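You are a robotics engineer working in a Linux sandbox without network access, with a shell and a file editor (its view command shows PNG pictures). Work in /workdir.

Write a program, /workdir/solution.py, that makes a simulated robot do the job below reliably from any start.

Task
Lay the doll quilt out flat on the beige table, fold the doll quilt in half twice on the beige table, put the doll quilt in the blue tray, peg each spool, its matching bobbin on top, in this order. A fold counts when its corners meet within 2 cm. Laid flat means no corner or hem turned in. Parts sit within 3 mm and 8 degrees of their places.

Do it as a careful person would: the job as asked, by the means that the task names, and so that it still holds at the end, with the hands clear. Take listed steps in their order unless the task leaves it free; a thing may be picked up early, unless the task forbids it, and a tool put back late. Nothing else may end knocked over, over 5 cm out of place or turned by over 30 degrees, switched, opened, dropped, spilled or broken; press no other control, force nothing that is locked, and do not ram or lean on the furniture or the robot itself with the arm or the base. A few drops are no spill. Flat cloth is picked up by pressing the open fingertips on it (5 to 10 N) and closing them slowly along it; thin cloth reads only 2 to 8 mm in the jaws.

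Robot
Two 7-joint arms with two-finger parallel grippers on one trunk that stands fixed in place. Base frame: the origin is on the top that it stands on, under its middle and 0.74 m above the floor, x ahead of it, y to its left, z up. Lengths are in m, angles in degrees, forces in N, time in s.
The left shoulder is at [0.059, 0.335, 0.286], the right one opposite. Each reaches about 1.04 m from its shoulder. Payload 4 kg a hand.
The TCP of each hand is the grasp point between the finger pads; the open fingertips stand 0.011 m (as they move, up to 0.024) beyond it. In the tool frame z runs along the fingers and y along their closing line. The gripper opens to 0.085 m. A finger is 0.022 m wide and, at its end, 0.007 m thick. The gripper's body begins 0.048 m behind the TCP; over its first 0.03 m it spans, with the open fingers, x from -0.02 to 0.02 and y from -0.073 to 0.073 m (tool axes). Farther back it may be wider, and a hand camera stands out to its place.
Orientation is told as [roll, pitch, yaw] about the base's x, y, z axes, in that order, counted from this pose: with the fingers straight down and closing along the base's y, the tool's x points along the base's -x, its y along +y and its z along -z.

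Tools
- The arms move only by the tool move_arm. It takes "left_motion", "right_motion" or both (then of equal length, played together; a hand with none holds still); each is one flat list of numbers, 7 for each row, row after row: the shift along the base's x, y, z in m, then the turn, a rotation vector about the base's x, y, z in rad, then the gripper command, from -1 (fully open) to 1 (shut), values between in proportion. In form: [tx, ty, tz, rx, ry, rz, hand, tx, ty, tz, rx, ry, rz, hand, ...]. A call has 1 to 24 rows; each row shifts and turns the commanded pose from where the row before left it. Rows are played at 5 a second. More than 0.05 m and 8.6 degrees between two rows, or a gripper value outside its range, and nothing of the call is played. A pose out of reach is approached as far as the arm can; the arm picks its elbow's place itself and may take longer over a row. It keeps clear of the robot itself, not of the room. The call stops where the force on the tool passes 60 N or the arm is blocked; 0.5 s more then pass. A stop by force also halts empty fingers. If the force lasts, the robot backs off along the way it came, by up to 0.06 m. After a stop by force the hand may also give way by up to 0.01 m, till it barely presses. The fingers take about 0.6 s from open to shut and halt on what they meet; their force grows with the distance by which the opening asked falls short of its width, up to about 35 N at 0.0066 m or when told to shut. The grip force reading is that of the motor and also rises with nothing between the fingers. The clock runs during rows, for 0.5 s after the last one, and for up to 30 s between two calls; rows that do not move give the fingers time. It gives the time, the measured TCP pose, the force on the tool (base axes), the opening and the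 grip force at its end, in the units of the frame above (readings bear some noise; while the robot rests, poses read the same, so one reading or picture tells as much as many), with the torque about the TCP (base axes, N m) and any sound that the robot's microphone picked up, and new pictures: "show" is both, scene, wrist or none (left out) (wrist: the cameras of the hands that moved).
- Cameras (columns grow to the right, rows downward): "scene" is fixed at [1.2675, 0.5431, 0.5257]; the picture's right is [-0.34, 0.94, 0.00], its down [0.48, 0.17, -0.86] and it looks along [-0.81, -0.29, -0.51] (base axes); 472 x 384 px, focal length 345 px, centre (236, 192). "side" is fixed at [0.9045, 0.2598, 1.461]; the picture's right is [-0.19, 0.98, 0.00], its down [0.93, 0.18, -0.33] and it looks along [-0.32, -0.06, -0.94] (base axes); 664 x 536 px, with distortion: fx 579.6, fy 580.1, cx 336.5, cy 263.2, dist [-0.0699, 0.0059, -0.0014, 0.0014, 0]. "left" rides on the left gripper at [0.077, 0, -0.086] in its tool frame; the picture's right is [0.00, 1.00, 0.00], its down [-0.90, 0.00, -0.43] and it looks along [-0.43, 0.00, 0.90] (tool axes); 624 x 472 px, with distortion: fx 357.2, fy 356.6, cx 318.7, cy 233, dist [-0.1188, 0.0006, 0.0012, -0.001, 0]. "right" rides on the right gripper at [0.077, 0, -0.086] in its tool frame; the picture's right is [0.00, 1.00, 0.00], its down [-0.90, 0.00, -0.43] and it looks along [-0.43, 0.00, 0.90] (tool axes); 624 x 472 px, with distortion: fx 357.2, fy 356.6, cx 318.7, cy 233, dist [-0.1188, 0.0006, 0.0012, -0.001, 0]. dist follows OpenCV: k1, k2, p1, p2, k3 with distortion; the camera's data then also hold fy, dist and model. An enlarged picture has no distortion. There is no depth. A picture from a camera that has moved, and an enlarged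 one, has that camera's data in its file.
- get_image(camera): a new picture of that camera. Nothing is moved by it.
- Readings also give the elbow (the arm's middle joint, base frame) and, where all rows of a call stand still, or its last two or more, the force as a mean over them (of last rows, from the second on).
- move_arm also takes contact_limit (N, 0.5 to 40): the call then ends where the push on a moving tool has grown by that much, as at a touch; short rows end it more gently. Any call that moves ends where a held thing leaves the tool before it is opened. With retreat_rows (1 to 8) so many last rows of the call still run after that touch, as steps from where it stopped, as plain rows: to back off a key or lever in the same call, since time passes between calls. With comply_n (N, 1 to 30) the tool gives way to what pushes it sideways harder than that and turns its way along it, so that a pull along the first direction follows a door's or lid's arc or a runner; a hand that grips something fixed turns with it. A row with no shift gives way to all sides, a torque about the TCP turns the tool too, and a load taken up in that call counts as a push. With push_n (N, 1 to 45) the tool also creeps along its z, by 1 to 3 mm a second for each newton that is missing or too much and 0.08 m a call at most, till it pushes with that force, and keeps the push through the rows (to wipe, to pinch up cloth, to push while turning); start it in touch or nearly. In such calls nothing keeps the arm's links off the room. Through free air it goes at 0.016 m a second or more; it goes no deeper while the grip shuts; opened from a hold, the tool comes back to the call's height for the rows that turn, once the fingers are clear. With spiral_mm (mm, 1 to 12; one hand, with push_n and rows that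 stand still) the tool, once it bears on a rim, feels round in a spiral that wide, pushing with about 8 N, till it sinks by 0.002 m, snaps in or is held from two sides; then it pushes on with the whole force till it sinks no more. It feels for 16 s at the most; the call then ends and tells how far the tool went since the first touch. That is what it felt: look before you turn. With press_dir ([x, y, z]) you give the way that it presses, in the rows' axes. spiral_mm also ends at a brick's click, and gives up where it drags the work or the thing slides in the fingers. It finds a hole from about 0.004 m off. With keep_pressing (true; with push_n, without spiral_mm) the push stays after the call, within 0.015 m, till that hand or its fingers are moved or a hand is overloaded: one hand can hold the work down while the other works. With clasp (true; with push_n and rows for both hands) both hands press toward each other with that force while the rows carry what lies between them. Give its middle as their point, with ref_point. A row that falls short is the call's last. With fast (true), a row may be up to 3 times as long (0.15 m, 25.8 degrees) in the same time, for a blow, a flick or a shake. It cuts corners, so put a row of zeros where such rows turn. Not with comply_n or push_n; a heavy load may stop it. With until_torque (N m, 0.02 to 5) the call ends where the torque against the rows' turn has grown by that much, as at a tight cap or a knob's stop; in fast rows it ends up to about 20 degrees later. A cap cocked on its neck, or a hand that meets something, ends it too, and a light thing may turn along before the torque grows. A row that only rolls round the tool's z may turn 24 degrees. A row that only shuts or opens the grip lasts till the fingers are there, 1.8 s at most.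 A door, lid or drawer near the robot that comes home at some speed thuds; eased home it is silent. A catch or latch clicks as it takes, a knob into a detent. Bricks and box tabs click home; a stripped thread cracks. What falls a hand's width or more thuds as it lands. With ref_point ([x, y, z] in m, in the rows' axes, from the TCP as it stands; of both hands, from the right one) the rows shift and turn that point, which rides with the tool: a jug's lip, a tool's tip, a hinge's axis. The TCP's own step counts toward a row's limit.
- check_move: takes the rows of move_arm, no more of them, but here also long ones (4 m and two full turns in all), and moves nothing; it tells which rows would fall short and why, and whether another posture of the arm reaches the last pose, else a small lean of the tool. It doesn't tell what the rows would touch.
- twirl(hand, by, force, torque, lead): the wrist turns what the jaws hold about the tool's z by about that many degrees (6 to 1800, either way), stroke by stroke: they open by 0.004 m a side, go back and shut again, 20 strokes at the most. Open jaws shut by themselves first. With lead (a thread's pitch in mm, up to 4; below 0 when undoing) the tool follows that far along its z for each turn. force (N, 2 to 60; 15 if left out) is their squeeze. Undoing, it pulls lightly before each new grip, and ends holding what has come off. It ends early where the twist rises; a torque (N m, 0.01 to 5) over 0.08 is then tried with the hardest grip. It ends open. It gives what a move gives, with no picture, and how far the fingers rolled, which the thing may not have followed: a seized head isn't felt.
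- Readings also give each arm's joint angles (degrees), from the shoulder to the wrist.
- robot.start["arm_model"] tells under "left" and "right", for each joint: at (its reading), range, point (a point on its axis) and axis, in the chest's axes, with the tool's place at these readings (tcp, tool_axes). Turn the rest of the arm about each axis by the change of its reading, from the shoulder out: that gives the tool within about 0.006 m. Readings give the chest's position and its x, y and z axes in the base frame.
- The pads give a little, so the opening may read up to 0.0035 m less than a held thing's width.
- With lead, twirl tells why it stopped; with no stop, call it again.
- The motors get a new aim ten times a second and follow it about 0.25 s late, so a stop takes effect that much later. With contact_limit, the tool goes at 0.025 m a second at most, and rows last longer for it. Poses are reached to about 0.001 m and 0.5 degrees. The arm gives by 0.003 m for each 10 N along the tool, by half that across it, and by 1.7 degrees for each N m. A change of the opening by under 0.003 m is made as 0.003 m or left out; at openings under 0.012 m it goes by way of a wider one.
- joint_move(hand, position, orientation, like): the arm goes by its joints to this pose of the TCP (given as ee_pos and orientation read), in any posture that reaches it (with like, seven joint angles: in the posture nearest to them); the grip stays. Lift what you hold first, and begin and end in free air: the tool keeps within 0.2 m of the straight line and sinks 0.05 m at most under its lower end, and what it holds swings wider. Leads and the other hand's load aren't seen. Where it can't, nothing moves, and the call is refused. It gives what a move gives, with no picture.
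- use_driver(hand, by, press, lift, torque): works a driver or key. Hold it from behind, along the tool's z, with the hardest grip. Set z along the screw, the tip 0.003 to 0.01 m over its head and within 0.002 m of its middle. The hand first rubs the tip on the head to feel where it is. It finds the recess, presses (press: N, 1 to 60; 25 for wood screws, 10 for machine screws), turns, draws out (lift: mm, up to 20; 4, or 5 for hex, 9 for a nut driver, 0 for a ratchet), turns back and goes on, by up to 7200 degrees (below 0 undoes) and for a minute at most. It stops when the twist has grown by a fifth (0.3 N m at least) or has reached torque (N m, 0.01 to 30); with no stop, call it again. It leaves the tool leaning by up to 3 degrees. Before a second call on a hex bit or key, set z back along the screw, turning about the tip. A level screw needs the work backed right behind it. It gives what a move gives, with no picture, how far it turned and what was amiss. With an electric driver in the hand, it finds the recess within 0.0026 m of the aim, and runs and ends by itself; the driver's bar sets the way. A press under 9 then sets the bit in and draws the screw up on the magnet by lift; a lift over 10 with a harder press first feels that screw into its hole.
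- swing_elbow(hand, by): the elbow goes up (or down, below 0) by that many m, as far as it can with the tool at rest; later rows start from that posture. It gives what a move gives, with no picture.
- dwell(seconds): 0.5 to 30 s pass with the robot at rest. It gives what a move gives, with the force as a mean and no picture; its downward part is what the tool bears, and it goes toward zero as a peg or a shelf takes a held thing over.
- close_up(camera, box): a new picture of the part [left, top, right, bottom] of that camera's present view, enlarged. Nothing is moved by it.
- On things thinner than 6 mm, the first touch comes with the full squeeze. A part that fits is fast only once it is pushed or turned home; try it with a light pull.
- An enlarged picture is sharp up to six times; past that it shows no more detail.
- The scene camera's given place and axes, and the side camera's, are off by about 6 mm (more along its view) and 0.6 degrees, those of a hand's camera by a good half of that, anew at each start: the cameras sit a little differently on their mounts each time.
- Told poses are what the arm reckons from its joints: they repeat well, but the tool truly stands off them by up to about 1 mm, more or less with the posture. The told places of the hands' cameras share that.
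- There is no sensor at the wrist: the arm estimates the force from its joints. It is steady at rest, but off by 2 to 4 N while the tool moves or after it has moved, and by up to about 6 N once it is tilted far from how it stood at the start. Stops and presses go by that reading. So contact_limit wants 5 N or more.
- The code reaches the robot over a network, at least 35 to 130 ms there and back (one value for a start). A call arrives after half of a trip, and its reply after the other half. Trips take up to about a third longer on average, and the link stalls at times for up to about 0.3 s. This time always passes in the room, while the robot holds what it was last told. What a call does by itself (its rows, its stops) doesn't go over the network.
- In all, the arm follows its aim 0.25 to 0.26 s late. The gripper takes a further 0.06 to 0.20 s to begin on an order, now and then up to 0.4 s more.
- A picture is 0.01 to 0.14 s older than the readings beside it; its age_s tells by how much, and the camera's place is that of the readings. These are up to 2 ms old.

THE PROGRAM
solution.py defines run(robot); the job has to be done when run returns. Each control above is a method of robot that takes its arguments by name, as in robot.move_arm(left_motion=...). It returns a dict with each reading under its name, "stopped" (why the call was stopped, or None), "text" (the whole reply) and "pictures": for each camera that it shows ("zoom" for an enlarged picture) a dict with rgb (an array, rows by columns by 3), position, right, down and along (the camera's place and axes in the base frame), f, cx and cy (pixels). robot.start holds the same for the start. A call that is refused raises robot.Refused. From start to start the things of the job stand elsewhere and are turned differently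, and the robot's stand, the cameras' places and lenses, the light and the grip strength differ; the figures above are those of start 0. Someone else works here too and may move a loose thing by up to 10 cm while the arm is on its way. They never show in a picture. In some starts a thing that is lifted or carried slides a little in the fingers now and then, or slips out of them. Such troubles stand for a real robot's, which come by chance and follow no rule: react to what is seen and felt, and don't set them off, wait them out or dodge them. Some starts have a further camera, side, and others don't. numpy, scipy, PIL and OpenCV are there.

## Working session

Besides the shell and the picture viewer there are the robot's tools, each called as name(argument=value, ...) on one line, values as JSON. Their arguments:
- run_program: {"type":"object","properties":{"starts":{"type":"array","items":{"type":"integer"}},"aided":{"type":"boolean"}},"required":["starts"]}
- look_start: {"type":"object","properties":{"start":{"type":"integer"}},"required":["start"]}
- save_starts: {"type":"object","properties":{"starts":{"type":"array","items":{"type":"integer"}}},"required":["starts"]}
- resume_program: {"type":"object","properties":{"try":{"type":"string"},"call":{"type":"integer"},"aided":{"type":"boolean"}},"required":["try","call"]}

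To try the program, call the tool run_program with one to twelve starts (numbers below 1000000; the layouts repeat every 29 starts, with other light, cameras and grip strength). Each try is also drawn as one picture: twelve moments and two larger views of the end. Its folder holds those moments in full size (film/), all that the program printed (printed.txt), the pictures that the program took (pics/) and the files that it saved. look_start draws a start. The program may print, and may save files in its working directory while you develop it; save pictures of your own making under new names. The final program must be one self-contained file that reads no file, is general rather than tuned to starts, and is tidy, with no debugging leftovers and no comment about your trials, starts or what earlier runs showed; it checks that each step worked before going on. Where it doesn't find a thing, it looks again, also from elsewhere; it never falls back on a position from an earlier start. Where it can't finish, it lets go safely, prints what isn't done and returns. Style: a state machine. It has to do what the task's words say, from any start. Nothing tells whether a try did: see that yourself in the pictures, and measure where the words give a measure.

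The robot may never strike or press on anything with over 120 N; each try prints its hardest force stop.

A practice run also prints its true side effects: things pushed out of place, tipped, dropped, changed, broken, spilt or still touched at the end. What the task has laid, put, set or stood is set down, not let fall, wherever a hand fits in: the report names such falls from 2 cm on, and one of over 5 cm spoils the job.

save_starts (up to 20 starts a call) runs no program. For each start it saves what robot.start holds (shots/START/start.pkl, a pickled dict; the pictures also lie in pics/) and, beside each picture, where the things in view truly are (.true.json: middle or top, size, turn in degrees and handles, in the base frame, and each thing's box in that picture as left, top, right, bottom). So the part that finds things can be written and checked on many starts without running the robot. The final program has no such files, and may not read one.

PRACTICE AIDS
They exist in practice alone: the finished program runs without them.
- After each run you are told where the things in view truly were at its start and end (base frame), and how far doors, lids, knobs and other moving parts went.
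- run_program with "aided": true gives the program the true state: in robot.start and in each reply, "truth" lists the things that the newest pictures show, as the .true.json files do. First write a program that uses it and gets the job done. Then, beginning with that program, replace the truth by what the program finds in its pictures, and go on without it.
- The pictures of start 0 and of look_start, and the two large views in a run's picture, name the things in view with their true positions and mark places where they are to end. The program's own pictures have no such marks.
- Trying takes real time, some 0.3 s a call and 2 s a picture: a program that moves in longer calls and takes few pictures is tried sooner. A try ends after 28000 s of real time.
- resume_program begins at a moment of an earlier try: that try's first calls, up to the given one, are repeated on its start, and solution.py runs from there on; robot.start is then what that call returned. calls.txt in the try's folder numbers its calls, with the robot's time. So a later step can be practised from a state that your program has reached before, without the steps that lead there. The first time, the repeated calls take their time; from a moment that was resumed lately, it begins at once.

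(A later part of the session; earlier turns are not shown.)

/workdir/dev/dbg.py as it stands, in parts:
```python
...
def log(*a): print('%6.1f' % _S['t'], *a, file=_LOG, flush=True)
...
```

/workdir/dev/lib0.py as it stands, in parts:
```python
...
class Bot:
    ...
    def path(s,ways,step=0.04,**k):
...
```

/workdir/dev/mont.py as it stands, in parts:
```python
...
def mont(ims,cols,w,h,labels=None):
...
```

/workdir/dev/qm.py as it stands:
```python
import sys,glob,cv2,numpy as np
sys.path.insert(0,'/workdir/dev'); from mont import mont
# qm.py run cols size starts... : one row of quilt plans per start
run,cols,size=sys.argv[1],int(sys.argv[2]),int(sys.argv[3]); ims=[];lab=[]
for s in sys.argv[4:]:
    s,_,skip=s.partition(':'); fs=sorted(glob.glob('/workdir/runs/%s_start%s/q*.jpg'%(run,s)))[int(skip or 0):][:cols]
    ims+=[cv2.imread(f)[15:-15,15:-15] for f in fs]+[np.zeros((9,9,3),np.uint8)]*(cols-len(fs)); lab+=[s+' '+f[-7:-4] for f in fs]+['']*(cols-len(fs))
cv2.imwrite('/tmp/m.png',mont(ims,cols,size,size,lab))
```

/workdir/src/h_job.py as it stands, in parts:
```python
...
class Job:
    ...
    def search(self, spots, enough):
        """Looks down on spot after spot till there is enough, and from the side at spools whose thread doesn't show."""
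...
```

View /tmp/m.png

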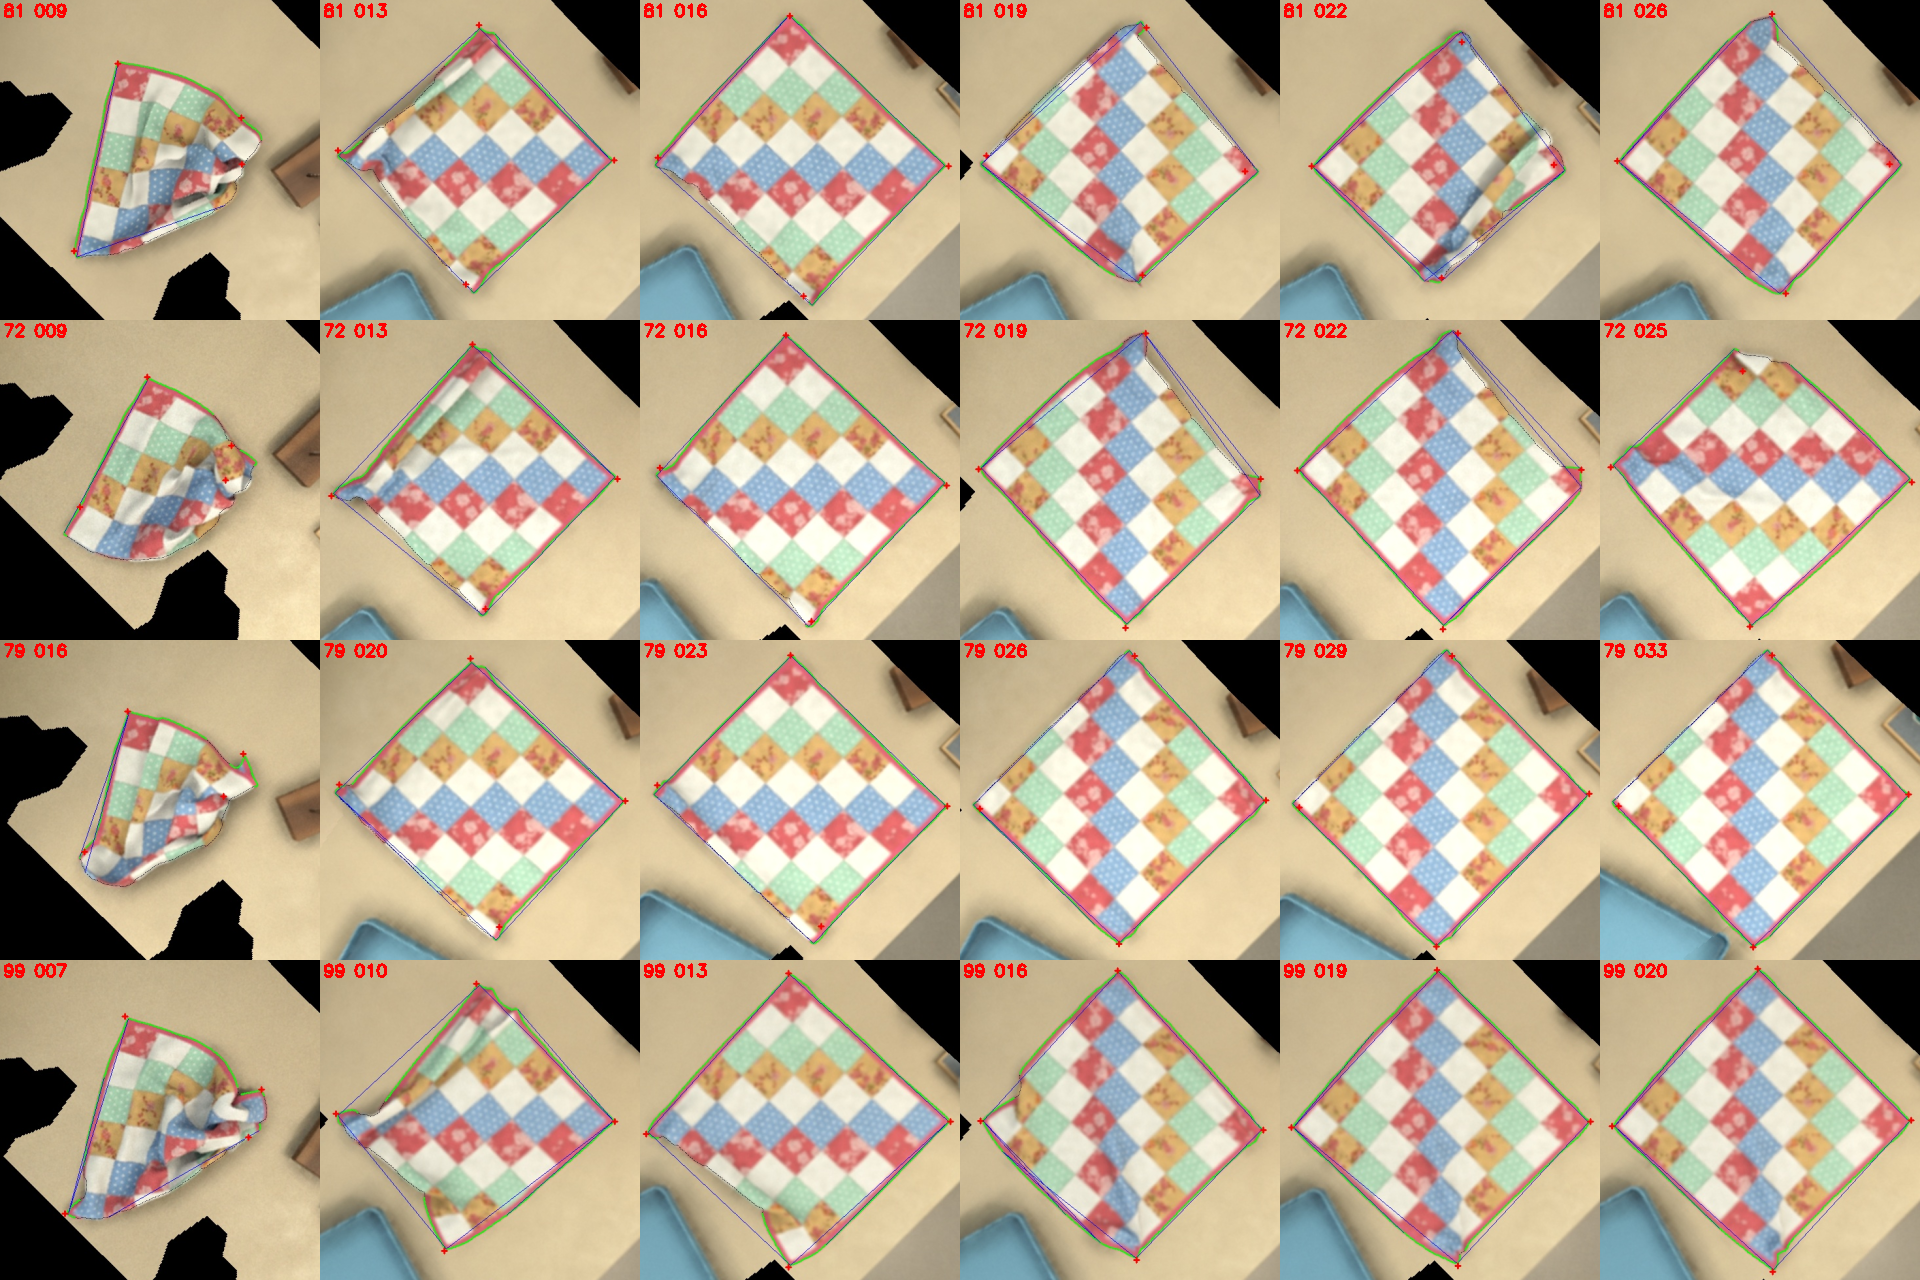

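```bash
cd /workdir && cat > /tmp/g.py <<'E'
import glob,re
for d in sorted(glob.glob('/workdir/runs/08[0-3]_*')+glob.glob('/workdir/runs/07[5-9]_*')):
    try: L=open(d+'/log.txt').read().split('\n')
    except: continue
    i=[k for k,l in enumerate(L) if 'SPREAD' in l]
    if not i: continue
    i=i[0]; rest=L[i:]
    if 'stretch' in L[i]: continue
    g=[re.search(r'gaps (\[.*?\])',l).group(1) for l in rest if ' closed ' in l or ' carried ' in l][:3]
    st=[l.split('stretch')[1] for l in rest if ' stretch ' in l][:1]
    q=[re.search(r'area (\S+).*box \[(\S+)\s+(\S+).*hem (\S+)',l).groups() for l in rest if 'quilt area' in l][:2]
    print(d.split('/')[-1], L[i].split('SPREAD')[1][:12], g[::2], st, [(a[0],a[1][:5],a[3]) for a in q])
E
python3 /tmp/g.py
```

```text
075_start41  0.285 0.57  ['[0.0071, 0.0113]', '[0.0044, 0.0021]'] [' 0.235 0.26'] [('0.312', '0.394', '0.37'), ('0.454', '0.323', '0.63')]
075_start42  0.326 0.84  ['[0.0043, 0.0036]', '[0.0026, 0.0023]'] [' 0.274 0.299'] [('0.413', '0.393', '0.78'), ('0.323', '0.411', '0.51')]
075_start43  0.286 0.59  ['[0.0, 0.0053]', '[0.0021, 0.0032]'] [' 0.236 0.252'] [('0.380', '0.204', '0.48'), ('0.605', '0.292', '0.74')]
075_start44  0.249 0.78  ['[0.0029, 0.0052]', '[0.0023, 0.0036]'] [' 0.197 0.22'] [('0.314', '0.295', '0.52'), ('0.287', '0.282', '0.63')]
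075_start45  0.271 0.32  ['[0.012, 0.0053]', '[0.0039, 0.0028]'] [' 0.22 0.237'] [('0.399', '0.384', '0.46'), ('0.512', '0.324', '0.60')]
075_start46  0.276 0.66  ['[0.0055, 0.0059]', '[0.0027, 0.0039]'] [' 0.224 0.254'] [('0.279', '0.321', '0.46'), ('0.241', '0.334', '0.57')]
075_start47  0.247 0.32  ['[0.002, 0.0036]', '[0.002, 0.002]'] [' 0.202 0.296'] [('0.534', '0.324', '0.68'), ('0.787', '0.335', '0.82')]
075_start48  0.324 0.1 [ ['[0.0035, 0.0026]', '[0.0032, 0.0019]'] [' 0.278 0.329'] [('0.431', '0.422', '0.60'), ('0.388', '0.375', '0.61')]
075_start49  0.292 0.1 [ ['[0.0048, 0.0044]', '[0.0037, 0.0039]'] [' 0.241 0.266'] [('0.324', '0.330', '0.41'), ('0.326', '0.325', '0.57')]
075_start50  0.23 0.02 [ ['[0.0047, 0.0023]', '[0.0035, 0.0023]'] [' 0.183 0.218'] [('0.277', '0.334', '0.53'), ('0.181', '0.322', '0.27')]
075_start51  0.282 0.11  ['[0.0029, 0.0076]', '[0.0029, 0.0032]'] [' 0.238 0.273'] [('0.558', '0.325', '0.69'), ('0.893', '0.341', '0.98')]
075_start52  0.243 0.0 [ ['[0.0026, 0.0083]', '[0.0026, 0.0059]'] [' 0.197 0.223'] [('0.273', '0.331', '0.34'), ('0.367', '0.325', '0.58')]
078_start51  0.327 1.0 l ['[0.0016, 0.0023]', '[0.0016, 0.002]'] [' 0.199 0.223'] [('0.914', '0.331', '0.99'), ('0.956', '0.336', '1.00')]
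079_start51  0.327 1.0 l ['[0.002, 0.0023]', '[0.002, 0.0023]'] [' 0.2 0.224'] [('0.916', '0.335', '0.99'), ('0.955', '0.338', '0.99')]
080_start55 ', round(edg [] [] []
081_start55  0.208 0.95  ['[0.0023, 0.0029]', '[0.0023, 0.0029]'] [' 0.156 0.239'] [('0.720', '0.296', '0.56'), ('0.719', '0.302', '0.74')]
081_start57  0.232 1.0   ['[0.0065, 0.0057]', '[0.0019, 0.0019]'] [' 0.18 0.269'] [('0.662', '0.325', '0.89'), ('0.703', '0.331', '0.95')]
081_start61  0.316 1.0   ['[0.0023, 0.0036]', '[0.0023, 0.002]'] [' 0.27 0.335'] [('0.752', '0.341', '0.69'), ('0.900', '0.335', '0.87')]
081_start67  0.202 0.96  ['[0.0048, 0.0022]', '[0.0048, 0.0022]'] [' 0.156 0.178'] [('0.525', '0.236', '0.69'), ('0.587', '0.361', '0.70')]
081_start68  0.178 1.0   ['[0.0092, 0.0023]', '[0.0029, 0.0023]'] [' 0.132 0.147'] [('0.523', '0.261', '0.46'), ('0.625', '0.286', '0.45')]
081_start71  0.271 1.0   ['[0.002, 0.0035]', '[0.002, 0.002]'] [' 0.225 0.247'] [('0.801', '0.329', '0.98'), ('0.964', '0.335', '1.00')]
081_start74  0.329 1.0   ['[0.002, 0.0036]', '[0.002, 0.002]'] [' 0.281 0.323'] [('0.828', '0.338', '1.00'), ('0.972', '0.333', '1.00')]
081_start75  0.177 1.0   ['[0.0043, 0.0037]', '[0.0037, 0.0019]'] [' 0.121 0.136'] [('0.531', '0.228', '0.72'), ('0.620', '0.333', '0.65')]
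081_start76  0.275 1.0   ['[0.0023, 0.0049]', '[0.0023, 0.0029]'] [' 0.231 0.248'] [('0.687', '0.311', '0.70'), ('0.716', '0.305', '0.72')]
081_start77  0.186 1.0   ['[0.0036, 0.0024]', '[0.0032, 0.0024]'] [' 0.143 0.146'] [('0.456', '0.192', '0.91'), ('0.434', '0.180', '0.90')]
081_start80  0.293 0.98  ['[0.0021, 0.0069]', '[0.0021, 0.0033]'] [' 0.256 0.28'] [('0.796', '0.324', '0.66'), ('0.939', '0.333', '0.96')]
082_start54  0.26 1.0    ['[0.0035, 0.0077]', '[0.0019, 0.0026]'] [' 0.212 0.232'] [('0.747', '0.318', '0.77'), ('0.855', '0.317', '0.78')]
082_start55  0.308 1.0   ['[0.006, 0.0052]', '[0.0075, 0.006]'] [' [(0.523, -0.197, -3), (0.346, -0.134, 3)]'] [('0.212', '0.141', '0.26'), ('0.377', '0.250', '0.40')]
082_start56  0.218 0.71  ['[0.0027, 0.0048]', '[0.0021, 0.0021]'] [' 0.173 0.214'] [('0.602', '0.290', '0.62'), ('0.662', '0.300', '0.82')]
082_start58  0.248 1.0   ['[0.0019, 0.0038]', '[0.0019, 0.0029]'] [' 0.201 0.211'] [('0.700', '0.296', '0.72'), ('0.784', '0.306', '0.74')]
082_start59  0.276 1.0   ['[0.0026, 0.0026]', '[0.0019, 0.0019]'] [' 0.228 0.237'] [('0.824', '0.333', '0.94'), ('0.973', '0.335', '1.00')]
082_start60  0.272 1.0   ['[0.0024, 0.0032]', '[0.0024, 0.0032]'] [' 0.223 0.234'] [('0.726', '0.310', '0.58'), ('0.852', '0.323', '0.76')]
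082_start62  0.288 1.0   ['[0.004, 0.0019]', '[0.0019, 0.0019]'] [' 0.238 0.247'] [('0.757', '0.305', '0.93'), ('0.879', '0.319', '0.93')]
082_start63  0.267 1.0   ['[0.002, 0.002]', '[0.002, 0.002]'] [' 0.221 0.263'] [('0.763', '0.336', '0.97'), ('0.892', '0.336', '0.95')]
082_start64  0.311 1.0   ['[0.0028, 0.002]', '[0.002, 0.002]'] [' 0.263 0.271'] [('0.833', '0.333', '0.99'), ('0.967', '0.335', '1.00')]
082_start66  0.277 1.0   ['[0.0024, 0.0035]', '[0.0024, 0.0019]'] [' 0.228 0.235'] [('0.738', '0.322', '0.78'), ('0.874', '0.327', '0.76')]
082_start69  0.235 1.0   ['[0.0036, 0.0048]', '[0.0021, 0.0017]'] [' 0.186 0.239'] [('0.829', '0.332', '0.96'), ('0.957', '0.334', '1.00')]Traceback (most recent call last):
  File "/tmp/g.py", line 9, in <module>
    g=[re.search(r'gaps (\[.*?\])',l).group(1) for l in rest if ' closed ' in l or ' carried ' in l][:3]
       ^^^^^^^^^^^^^^^^^^^^^^^^^^^^^^^^^^^^
AttributeError: 'NoneType' object has no attribute 'group'
```

```bash
cd /workdir && sed -i 's/08\[0-3\]_\*.)+glob.glob(.\/workdir\/runs\/07\[5-9\]_\*.)/083_*'"'"')/; s/if . closed . in l or . carried . in l/if " closed j3" in l or " carried j3" in l/' /tmp/g.py && python3 /tmp/g.py; python3 dev/qm.py 082 3 300 54:1 58:1 60:1 62:1 63:1 66:1 && cp /tmp/m.png /tmp/m1.png && python3 dev/qm.py 083 3 300 71:1 73:1 90:1 94:1 96:1 78:1 && python3 -c "
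import cv2,numpy as np
cv2.imwrite('/tmp/m.png',np.hstack([cv2.imread('/tmp/m1.png'),cv2.imread('/tmp/m.png')]))"
```

```text
083_start71  0.279 1.0   ['[0.002, 0.0027]', '[0.002, 0.0015]'] [' 0.229 0.238'] [('0.876', '0.334', '0.94'), ('0.965', '0.336', '1.00')]
083_start72  0.269 1.0   ['[0.002, 0.0027]', '[0.002, 0.002]'] [' 0.225 0.229'] [('0.762', '0.323', '0.76'), ('0.871', '0.305', '0.74')]
083_start73  0.294 1.0   ['[0.0032, 0.0029]', '[0.0019, 0.0029]'] [' 0.246 0.27'] [('0.817', '0.331', '0.99'), ('0.963', '0.333', '0.98')]
083_start78  0.22 1.0    ['[0.0043, 0.0043]', '[0.0019, 0.0019]'] [' 0.168 0.167'] [('0.726', '0.294', '0.87'), ('0.830', '0.345', '1.00')]
083_start79  0.253 0.91  ['[0.0043, 0.0025]', '[0.0019, 0.0019]'] [' 0.211 0.232'] [('0.846', '0.301', '0.73'), ('0.875', '0.300', '0.74')]
083_start81  0.304 1.0   ['[0.0019, 0.0029]', '[0.0019, 0.0024]'] [' 0.251 0.262'] [('0.721', '0.303', '0.61'), ('0.867', '0.310', '0.75')]
083_start90  0.327 1.0   ['[0.002, 0.0024]', '[0.002, 0.0024]'] [' 0.275 0.288'] [('0.845', '0.339', '1.00'), ('0.976', '0.335', '1.00')]
083_start94  0.266 0.93  ['[0.0024, 0.0027]', '[0.002, 0.0027]'] [' 0.221 0.232'] [('0.774', '0.323', '0.87'), ('0.951', '0.333', '1.00')]
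083_start96  0.31 1.0    ['[0.0032, 0.0032]', '[0.002, 0.0032]'] [' 0.263 0.285'] [('0.810', '0.328', '0.91'), ('0.959', '0.333', '0.98')]
083_start97  0.246 1.0   [] [] []
083_start99  0.313 0.83  ['[0.0028, 0.0103]', '[0.0021, 0.0023]'] [' 0.264 0.286'] [('0.741', '0.323', '0.81'), ('0.910', '0.331', '0.84')]
```

View /tmp/m.png

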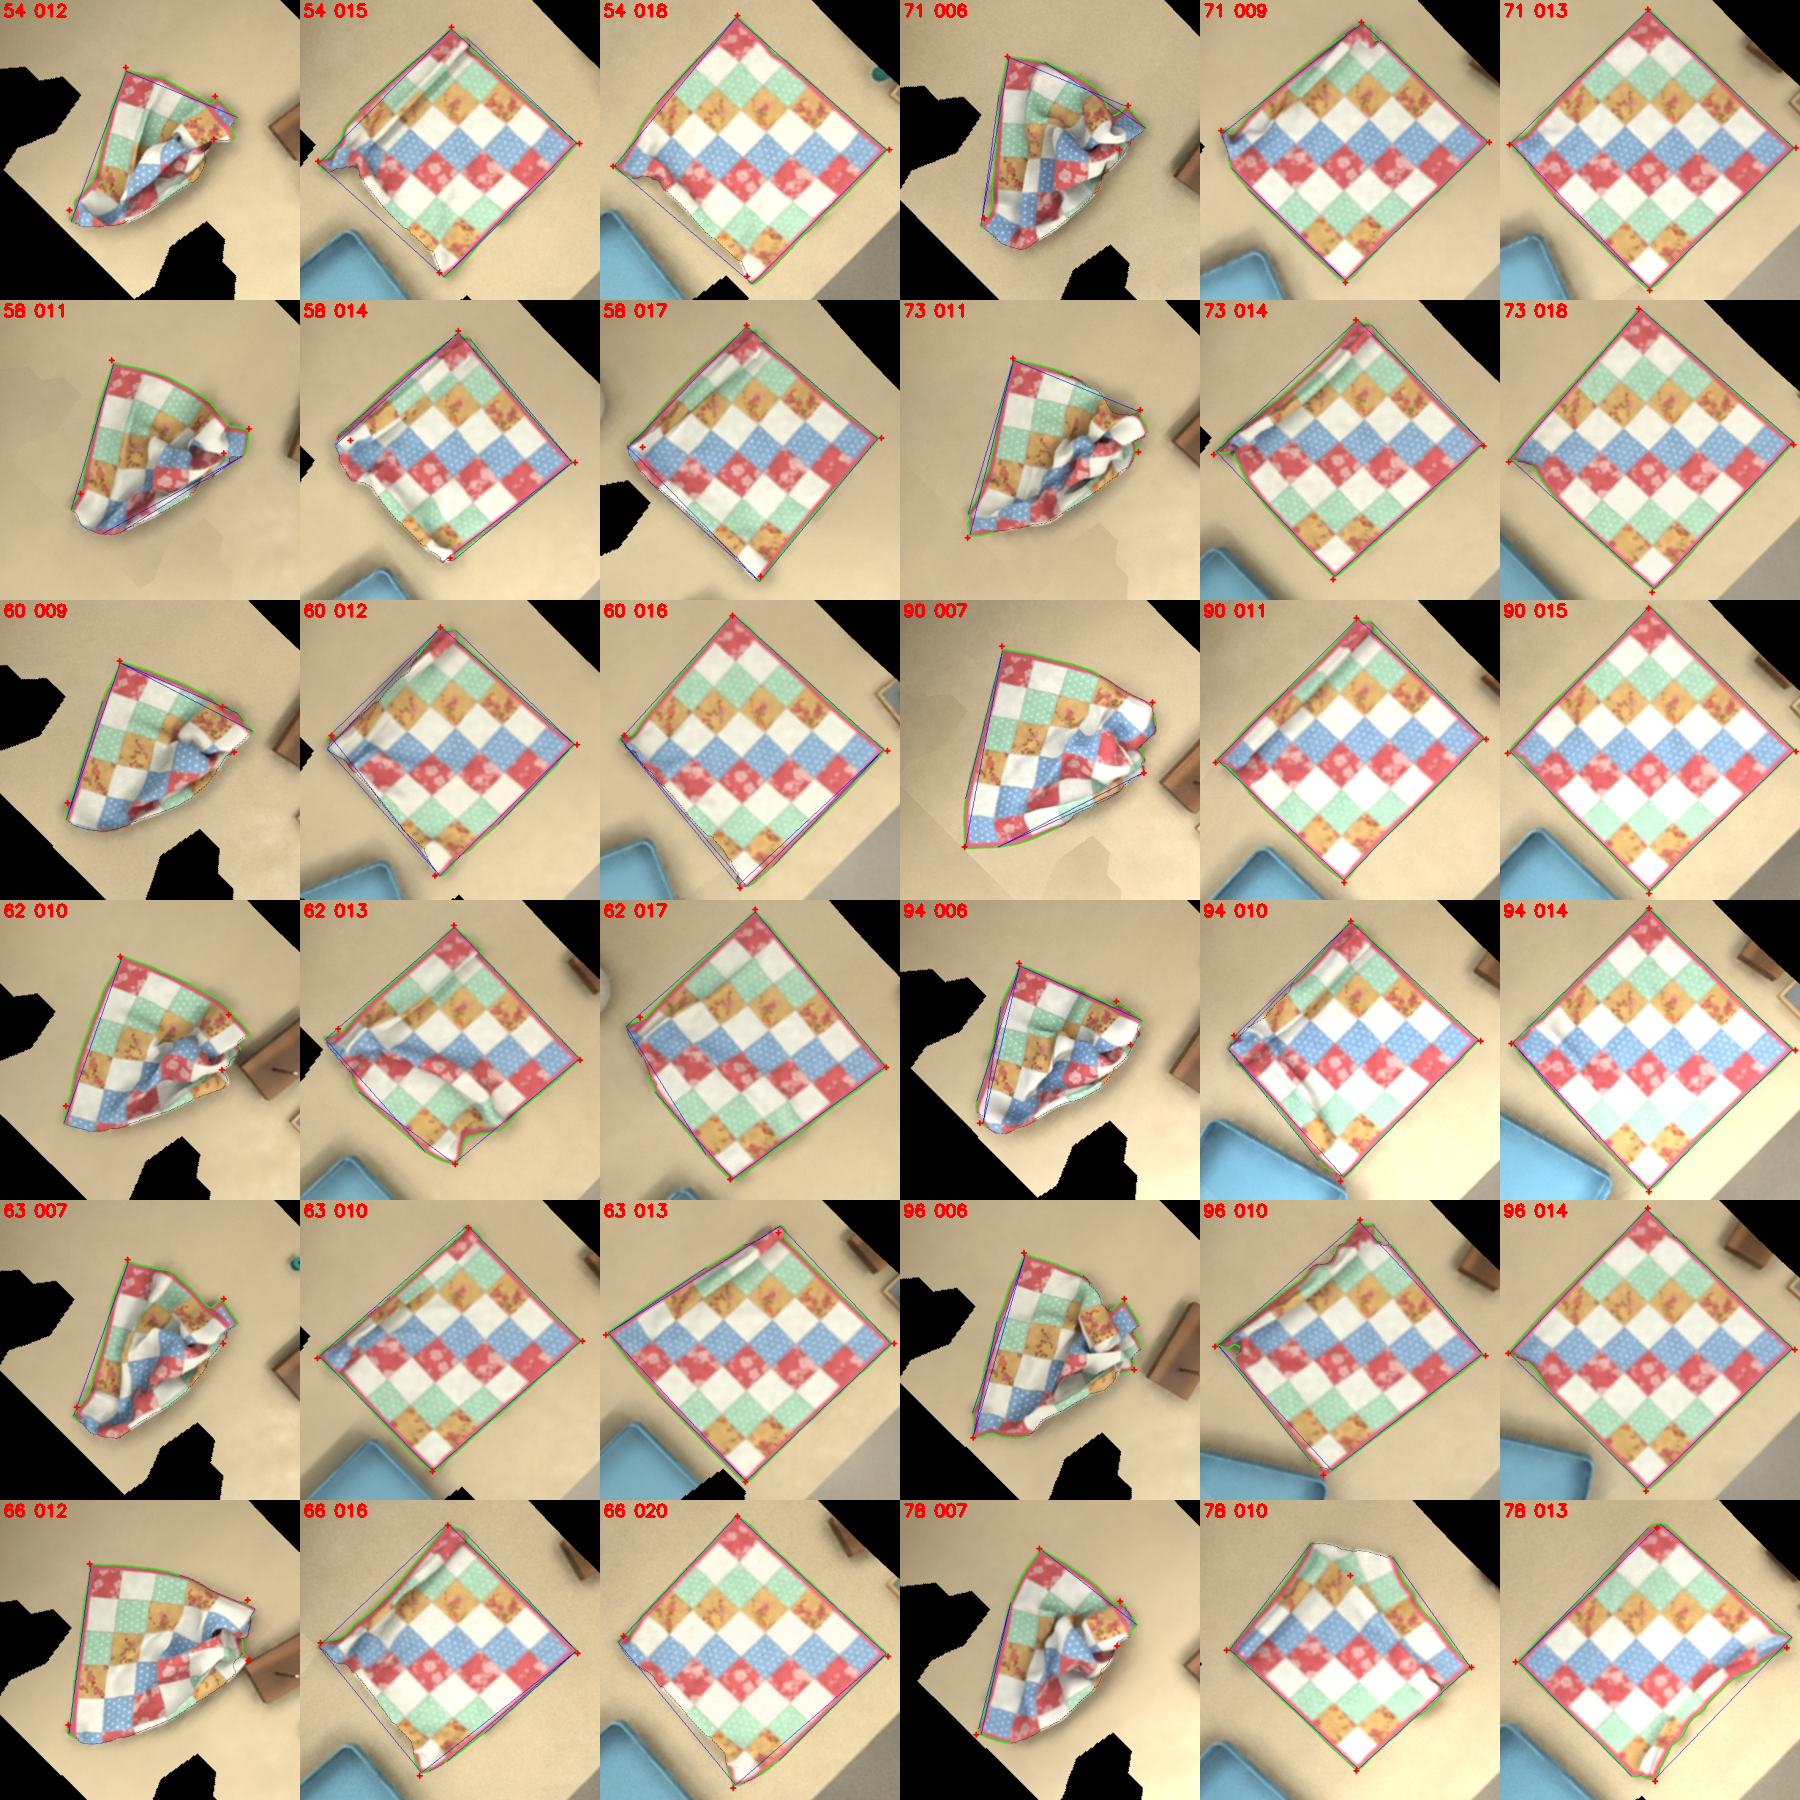

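```bash
cd /workdir && cat > /tmp/tw.py <<'E'
import sys,glob,cv2,re,numpy as np
sys.path.insert(0,'/workdir/dev'); from mont import mont
ims=[];lab=[]
for d in sys.argv[1:]:
    d=glob.glob('/workdir/runs/%s_start%s'%tuple(d.split(':')))[0]
    fs=sorted(glob.glob(d+'/q*.jpg'))[:2]
    L=open(d+'/log.txt').read()
    for f in fs:
        ims.append(cv2.imread(f)[80:-80,80:-80]); lab.append(d[-2:]+' '+f[-7:-4])
    print(d[-11:], re.search(r'TOW.*',L).group(0), re.findall(r'Q (\[.*?\])',L)[:3])
cv2.imwrite('/tmp/m.png',mont(ims,6,320,320,lab))
E
python3 /tmp/tw.py 082:54 082:58 082:60 082:62 082:66 083:72 083:90 083:96 082:64 083:81 083:79 083:71
```

```text
082_start54 TOW [0.72250553 0.07136952] 0.0 ['[(728, -59, 1), (651, -92, 1), (718, 96, 1), (847, 16, 2)]', '[(728, -60, 1), (651, -92, 1), (709, 104, 1), (847, 16, 2)]', '[(651, -74, 15), (600, -122, 1), (365, -27, 1), (580, 62, 2)]']
082_start58 TOW [0.67962307 0.06222153] 0.0 ['[(755, -49, 3), (709, -114, 1), (682, 83, 1), (792, 89, 1)]', '[(759, -55, 2), (709, -114, 1), (677, 88, 0), (792, 89, 1)]', '[(663, -153, 1), (605, -153, 1), (402, -35, 0), (582, 81, 1)]']
082_start60 TOW [0.63111113 0.01642616] 0.0 ['[(724, -81, 6), (696, -140, 1), (622, 47, 8), (788, 67, 2)]', '[(724, -81, 6), (696, -140, 1), (614, 47, 0), (788, 67, 2)]', '[(675, -102, 5), (636, -168, 1), (387, -31, 0), (609, 70, 2)]']
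082_start62 TOW [0.62332467 0.01252248] 0.0 ['[(733, -89, 1), (644, -179, 1), (622, 32, 4), (800, 48, 1)]', '[(733, -89, 1), (644, -179, 1), (611, 37, 0), (800, 48, 1)]', '[(689, -117, 1), (618, -173, 1), (402, -34, 0), (632, 75, 1)]']
082_start66 TOW [ 0.68814668 -0.00336905] 0.0 ['[(807, -86, 1), (719, -182, 5), (668, 15, 1), (832, 81, 2)]', '[(806, -86, 1), (719, -182, 5), (660, 18, 0), (832, 81, 2)]', '[(729, -98, 1), (660, -169, 6), (384, -33, 0), (588, 126, 2)]']
083_start72 TOW [0.67681669 0.03275801] 0.0 ['[(739, -104, 5), (682, -140, 0), (700, 55, 2), (846, 2, 2)]', '[(739, -104, 5), (682, -140, 1), (698, 57, 1), (846, 2, 2)]', '[(644, -127, 1), (600, -157, 1), (428, -36, 1), (624, 37, 2)]']
083_start90 TOW [ 0.64239929 -0.00569558] 0.0 ['[(744, -107, 1), (699, -174, 1), (579, -16, 1), (781, 70, 1)]', '[(744, -107, 1), (699, -174, 1), (569, -11, 1), (781, 70, 1)]', '[(724, -126, 1), (634, -197, 1), (338, -75, 1), (616, 114, 1)]']
083_start96 TOW [0.70592452 0.05264457] 0.0 ['[(808, -48, 1), (745, -137, 1), (672, 76, 1), (856, 76, 2)]', '[(808, -48, 1), (745, -137, 1), (664, 59, 10), (856, 76, 2)]', '[(677, -81, 1), (607, -174, 1), (354, -58, 1), (614, 88, 2)]']
082_start64 TOW [0.70154402 0.02189649] 0.0 ['[(813, -66, 1), (741, -130, 1), (674, 39, 1), (894, 56, 1)]', '[(813, -66, 1), (741, -130, 1), (672, 39, 1), (894, 56, 1)]', '[(701, -107, 1), (660, -152, 1), (378, -43, 1), (643, 93, 1)]']
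083_start81 TOW [0.62356449 0.02522828] 0.0 ['[(723, -72, 1), (680, -138, 1), (595, 38, 1), (773, 88, 1)]', '[(723, -72, 1), (680, -138, 1), (573, 40, 1), (773, 88, 1)]', '[(691, -95, 1), (641, -147, 1), (368, -52, 1), (616, 97, 1)]']
083_start79 TOW [0.75378336 0.06201153] 0.0 ['[(793, -83, 1), (704, -95, 1), (750, 86, 1), (898, 10, 1)]', '[(793, -83, 1), (704, -95, 1), (750, 86, 1), (898, 10, 1)]', '[(793, -83, 1), (704, -95, 1), (750, 88, 0), (898, 10, 1)]']
083_start71 TOW [0.69628187 0.1308955 ] 0.0 ['[(752, -8, 1), (688, -63, 1), (687, 161, 1), (846, 82, 1)]', '[(751, -8, 1), (688, -63, 1), (687, 165, 0), (846, 82, 1)]', '[(675, -71, 1), (614, -112, 1), (400, -28, 0), (592, 125, 1)]']
```

View /tmp/m.png

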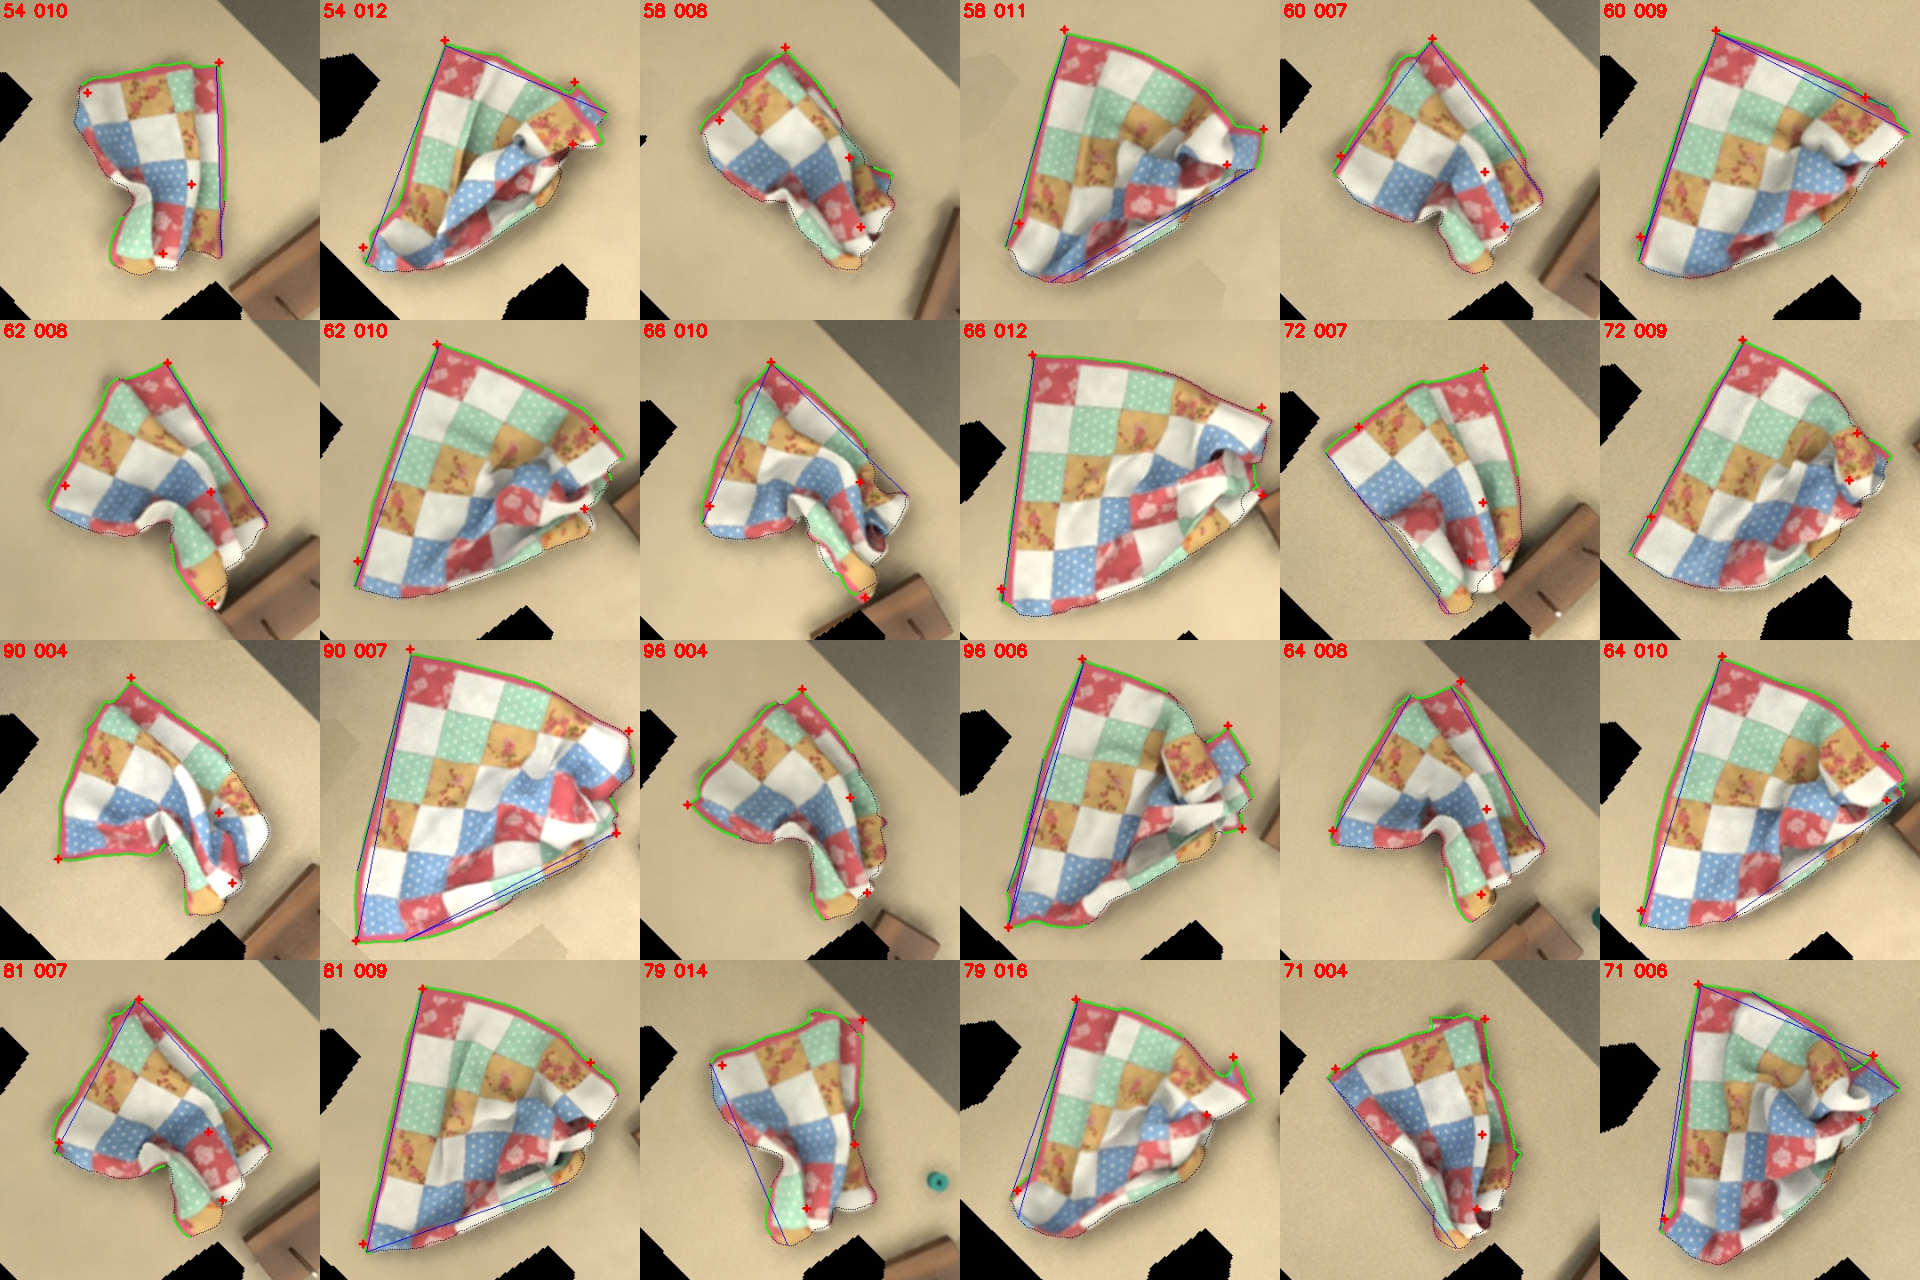

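```bash
cd /workdir && for d in runs/082_* runs/083_*; do echo -n "$(basename $d) "; python3 - $d/log.txt <<'E'
import sys,re
L=open(sys.argv[1]).read().split('\n'); o=[]
for l in L:
    m=re.search(r'quilt area (\S+).*Q (\[.*?\])',l)
    if m and float(m.group(1))>0.9:
        z=[c[2] for c in eval(m.group(2))]
        if not o or o[-1]!=z: o.append(z)
print(' '.join('/'.join(map(str,z)) for z in o))
E
done
```

```text
082_start53 
082_start54 1/11/1/1 1/11/1/3 1/7/1/1
082_start55 2/1/1/9
082_start56 1/1/4/2 1/1/3/2
082_start58 1/1/1/1 1/1/1/6 1/1/2/6 5/13/1/1 8/13/1/10 5/10/1/1
082_start59 1/3/1/2 1/2/1/3
082_start60 1/3/1/1 1/3/1/3 1/3/1/2 9/1/1/1 5/1/1/2
082_start62 1/13/1/1 1/12/1/1 2/13/1/1 3/9/1/1
082_start63 1/9/1/1 1/7/1/1
082_start64 1/1/1/1
082_start66 1/5/1/1 1/4/1/1
082_start69 1/1/1/7 1/1/1/5
083_start53 1/10/1/7 1/10/1/5 1/8/1/5 1/8/1/4 11/11/2/1 7/8/2/1
083_start71 1/1/3/3 1/1/1/3
083_start72 2/2/1/10 5/1/1/6 4/11/1/8 1/12/1/6 1/10/1/15 1/9/1/9 1/2/1/7 1/1/1/11 1/1/1/13
083_start73 1/3/14/2 1/3/9/2 1/3/6/2
083_start78 1/3/1/12 1/3/1/10
083_start79 1/1/1/1 1/1/1/2 1/1/1/7 1/16/12/1 1/14/6/1
083_start81 
083_start90 1/3/1/8 1/3/1/2
083_start94 1/3/5/2 1/3/3/2 7/1/2/1 3/1/4/1 1/1/4/1 1/1/3/1
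083_start96 1/3/8/1 1/3/8/2 1/3/4/2
083_start97 
083_start99 1/2/1/1 4/2/1/1 2/2/1/1 1/2/1/1
```

```bash
cd /workdir && for d in runs/083_start78 runs/082_start58 runs/082_start62 runs/083_start79 runs/082_start63 runs/082_start54; do echo $d; awk '/== FOLD_ONCE/{f=1} f' $d/log.txt | grep "quilt area\|released\|shut\|  out \|  open " | sed 's/.*\(quilt area\|released\|shut\|  out \|  open \).* Q /\1 /' | head -12; done; python3 - <<'E'
import sys,glob,cv2
sys.path.insert(0,'/workdir/dev'); from mont import mont
ims=[];lab=[]
for d in ('083_start78','082_start58','082_start62','083_start79'):
    for k,f in enumerate(sorted(glob.glob('/workdir/runs/%s/q*.jpg'%d))[-4:]):
        c=(15,60,110,110)[k]; ims.append(cv2.imread(f)[c:-c,c:-c]); lab.append(d[-2:]+' '+f[-7:-4])
cv2.imwrite('/tmp/m.png',mont(ims,4,420,420,lab))
E
```

```text
runs/083_start78
released [(389, -440, 2), (387, -432, 1), (384, -97, 1), (385, -110, 12)] open 0.52 top 0.015 pair 17 all 343
quilt area [(389, -440, 2), (387, -432, 1), (384, -97, 1), (385, -110, 12)] open 0.52 top 0.015 pair 17 all 343
shut [(386, -492, 15), (383, -487, 6), (388, -153, 1), (389, -167, 12)] open 0.50 top 0.024 pair 17 all 339
  open  [(390, -159, 16), (387, -169, 14), (387, -153, 1), (386, -163, 13)] open 0.26 top 0.028 pair 16 all 21
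  out  [(390, -158, 7), (389, -168, 6), (387, -153, 1), (390, -159, 6)] open 0.26 top 0.028 pair 11 all 16
quilt area [(390, -158, 7), (389, -168, 6), (387, -153, 1), (390, -159, 6)] open 0.26 top 0.028 pair 11 all 16
shut [(395, -344, 7), (393, -354, 6), (392, -331, 1), (394, -340, 8)] open 0.24 top 0.034 pair 12 all 23
  open  [(6, -155, 11), (16, -157, 11), (-7, -150, 5), (6, -148, 16)] open 0.24 top 0.057 pair 17 all 24
  out  [(6, -155, 11), (16, -158, 11), (-7, -150, 5), (6, -148, 16)] open 0.26 top 0.038 pair 17 all 25
quilt area [(6, -155, 11), (16, -158, 11), (-7, -150, 5), (6, -148, 16)] open 0.26 top 0.038 pair 17 all 25
runs/082_start58
released [(403, -105, 1), (397, -439, 1), (400, -438, 5), (405, -103, 6)] open 0.50 top 0.013 pair 6 all 337
quilt area [(403, -105, 1), (397, -439, 1), (400, -438, 5), (405, -103, 6)] open 0.50 top 0.013 pair 6 all 337
shut [(404, -163, 1), (387, -495, 8), (397, -491, 21), (407, -161, 6)] open 0.50 top 0.026 pair 16 all 334
  open  [(404, -163, 1), (399, -174, 27), (404, -166, 18), (407, -161, 7)] open 0.27 top 0.029 pair 13 all 29
  out  [(404, -163, 1), (399, -167, 15), (404, -163, 5), (407, -160, 2)] open 0.27 top 0.015 pair 12 all 17
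quilt area [(404, -163, 1), (399, -167, 15), (404, -163, 5), (407, -160, 2)] open 0.27 top 0.015 pair 12 all 17
shut [(403, -332, 1), (398, -339, 15), (403, -334, 4), (406, -331, 2)] open 0.25 top 0.036 pair 13 all 17
  open  [(26, -200, 5), (21, -216, 19), (22, -203, 9), (19, -203, 5)] open 0.24 top 0.050 pair 17 all 22
  out  [(26, -200, 5), (21, -216, 19), (22, -203, 9), (19, -203, 5)] open 0.26 top 0.029 pair 17 all 22
quilt area [(26, -200, 5), (21, -216, 19), (22, -203, 9), (19, -203, 5)] open 0.26 top 0.029 pair 17 all 22
runs/082_start62
released [(375, -436, 1), (373, -103, 1), (380, -95, 1), (382, -431, 2)] open 0.52 top 0.014 pair 10 all 341
quilt area [(375, -436, 1), (373, -103, 1), (380, -95, 1), (382, -431, 2)] open 0.52 top 0.014 pair 10 all 341
shut [(375, -491, 19), (375, -163, 1), (381, -156, 1), (382, -486, 21)] open 0.51 top 0.023 pair 9 all 336
  open  [(376, -160, 21), (375, -163, 1), (380, -155, 1), (380, -159, 13)] open 0.26 top 0.030 pair 9 all 21
  out  [(378, -157, 7), (375, -163, 1), (380, -154, 1), (383, -158, 2)] open 0.26 top 0.021 pair 9 all 10
quilt area [(378, -157, 7), (375, -163, 1), (380, -154, 1), (383, -158, 2)] open 0.26 top 0.021 pair 9 all 10
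shut [(383, -334, 7), (380, -337, 1), (385, -330, 1), (387, -334, 2)] open 0.25 top 0.026 pair 8 all 9
  open  [(-6, -175, 8), (-11, -194, 5), (-16, -180, 5), (-12, -176, 5)] open 0.23 top 0.051 pair 14 all 20
  out  [(-6, -175, 8), (-11, -194, 5), (-16, -180, 5), (-12, -176, 5)] open 0.26 top 0.024 pair 14 all 20
quilt area [(-6, -175, 8), (-11, -194, 5), (-16, -180, 5), (-12, -176, 5)] open 0.26 top 0.024 pair 14 all 20
runs/083_start79
released [(438, -88, 1), (424, -408, 1), (437, -429, 12), (429, -102, 3)] open 0.51 top 0.016 pair 27 all 340
quilt area [(438, -88, 1), (424, -408, 1), (437, -429, 12), (429, -102, 3)] open 0.51 top 0.016 pair 27 all 340
shut [(441, -153, 1), (422, -476, -2), (436, -481, 29), (432, -166, 3)] open 0.50 top 0.029 pair 34 all 329
  open  [(443, -151, 1), (433, -187, 20), (435, -158, 10), (436, -155, 4)] open 0.27 top 0.031 pair 31 all 43
  out  [(443, -151, 1), (431, -182, 18), (440, -157, 2), (438, -155, 2)] open 0.27 top 0.019 pair 31 all 38
quilt area [(443, -151, 1), (431, -182, 18), (440, -157, 2), (438, -155, 2)] open 0.27 top 0.019 pair 31 all 38
shut [(447, -330, 1), (436, -370, 18), (444, -337, 2), (441, -334, 2)] open 0.26 top 0.038 pair 38 all 45
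  open  [(-5, -252, 5), (40, -253, 22), (2, -250, 6), (-3, -257, 6)] open 0.22 top 0.058 pair 41 all 48
  out  [(-5, -252, 5), (40, -253, 22), (2, -250, 6), (-3, -257, 6)] open 0.23 top 0.050 pair 41 all 48
quilt area [(-5, -252, 5), (40, -253, 22), (2, -250, 6), (-3, -257, 6)] open 0.23 top 0.050 pair 41 all 48
released [(-5, -252, 5), (40, -253, 22), (2, -250, 6), (-3, -257, 6)] open 0.23 top 0.050 pair 41 all 48
runs/082_start63
released [(404, -439, 1), (402, -433, 1), (402, -96, 1), (407, -104, 3)] open 0.51 top 0.015 pair 9 all 343
quilt area [(404, -439, 1), (402, -433, 1), (402, -96, 1), (407, -104, 3)] open 0.51 top 0.015 pair 9 all 343
shut [(400, -495, 17), (397, -490, 7), (406, -154, 1), (412, -161, 3)] open 0.51 top 0.024 pair 12 all 341
  open  [(408, -159, 21), (407, -173, 22), (406, -153, 2), (409, -157, 3)] open 0.26 top 0.030 pair 13 all 28
  out  [(409, -154, 4), (407, -166, 11), (406, -153, 2), (409, -156, 2)] open 0.26 top 0.015 pair 14 all 16
quilt area [(409, -154, 4), (407, -166, 11), (406, -153, 2), (409, -156, 2)] open 0.26 top 0.015 pair 14 all 16
shut [(411, -329, 5), (409, -340, 11), (407, -327, 2), (411, -330, 2)] open 0.26 top 0.035 pair 13 all 16
  open  [(12, -214, 10), (21, -218, 15), (15, -211, 6), (11, -216, 7)] open 0.24 top 0.047 pair 11 all 13
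  out  [(12, -214, 10), (21, -218, 15), (15, -211, 7), (11, -216, 7)] open 0.27 top 0.018 pair 11 all 13
quilt area [(12, -214, 10), (21, -218, 15), (15, -211, 7), (11, -216, 7)] open 0.27 top 0.018 pair 11 all 13
runs/082_start54
released [(400, -438, 1), (401, -104, 1), (403, -102, 4), (400, -434, 2)] open 0.50 top 0.010 pair 4 all 337
quilt area [(400, -438, 1), (401, -104, 1), (403, -102, 4), (400, -434, 2)] open 0.50 top 0.010 pair 4 all 337
shut [(400, -493, 18), (404, -164, 1), (407, -163, 5), (397, -491, 18)] open 0.49 top 0.025 pair 5 all 331
  open  [(403, -164, 19), (404, -164, 1), (407, -163, 4), (399, -161, 12)] open 0.26 top 0.031 pair 9 all 18
  out  [(406, -163, 6), (406, -164, 1), (408, -162, 2), (403, -161, 6)] open 0.26 top 0.014 pair 3 all 6
quilt area [(406, -163, 6), (406, -164, 1), (408, -162, 2), (403, -161, 6)] open 0.26 top 0.014 pair 3 all 6
shut [(405, -334, 6), (404, -335, 1), (407, -333, 2), (402, -333, 5)] open 0.24 top 0.028 pair 3 all 5
  open  [(18, -137, 8), (13, -150, 5), (11, -142, 5), (9, -144, 9)] open 0.23 top 0.052 pair 11 all 14
  out  [(18, -137, 8), (13, -150, 5), (11, -142, 5), (9, -144, 9)] open 0.24 top 0.045 pair 11 all 14
quilt area [(18, -137, 8), (13, -150, 5), (11, -142, 5), (9, -144, 9)] open 0.24 top 0.045 pair 11 all 14
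```

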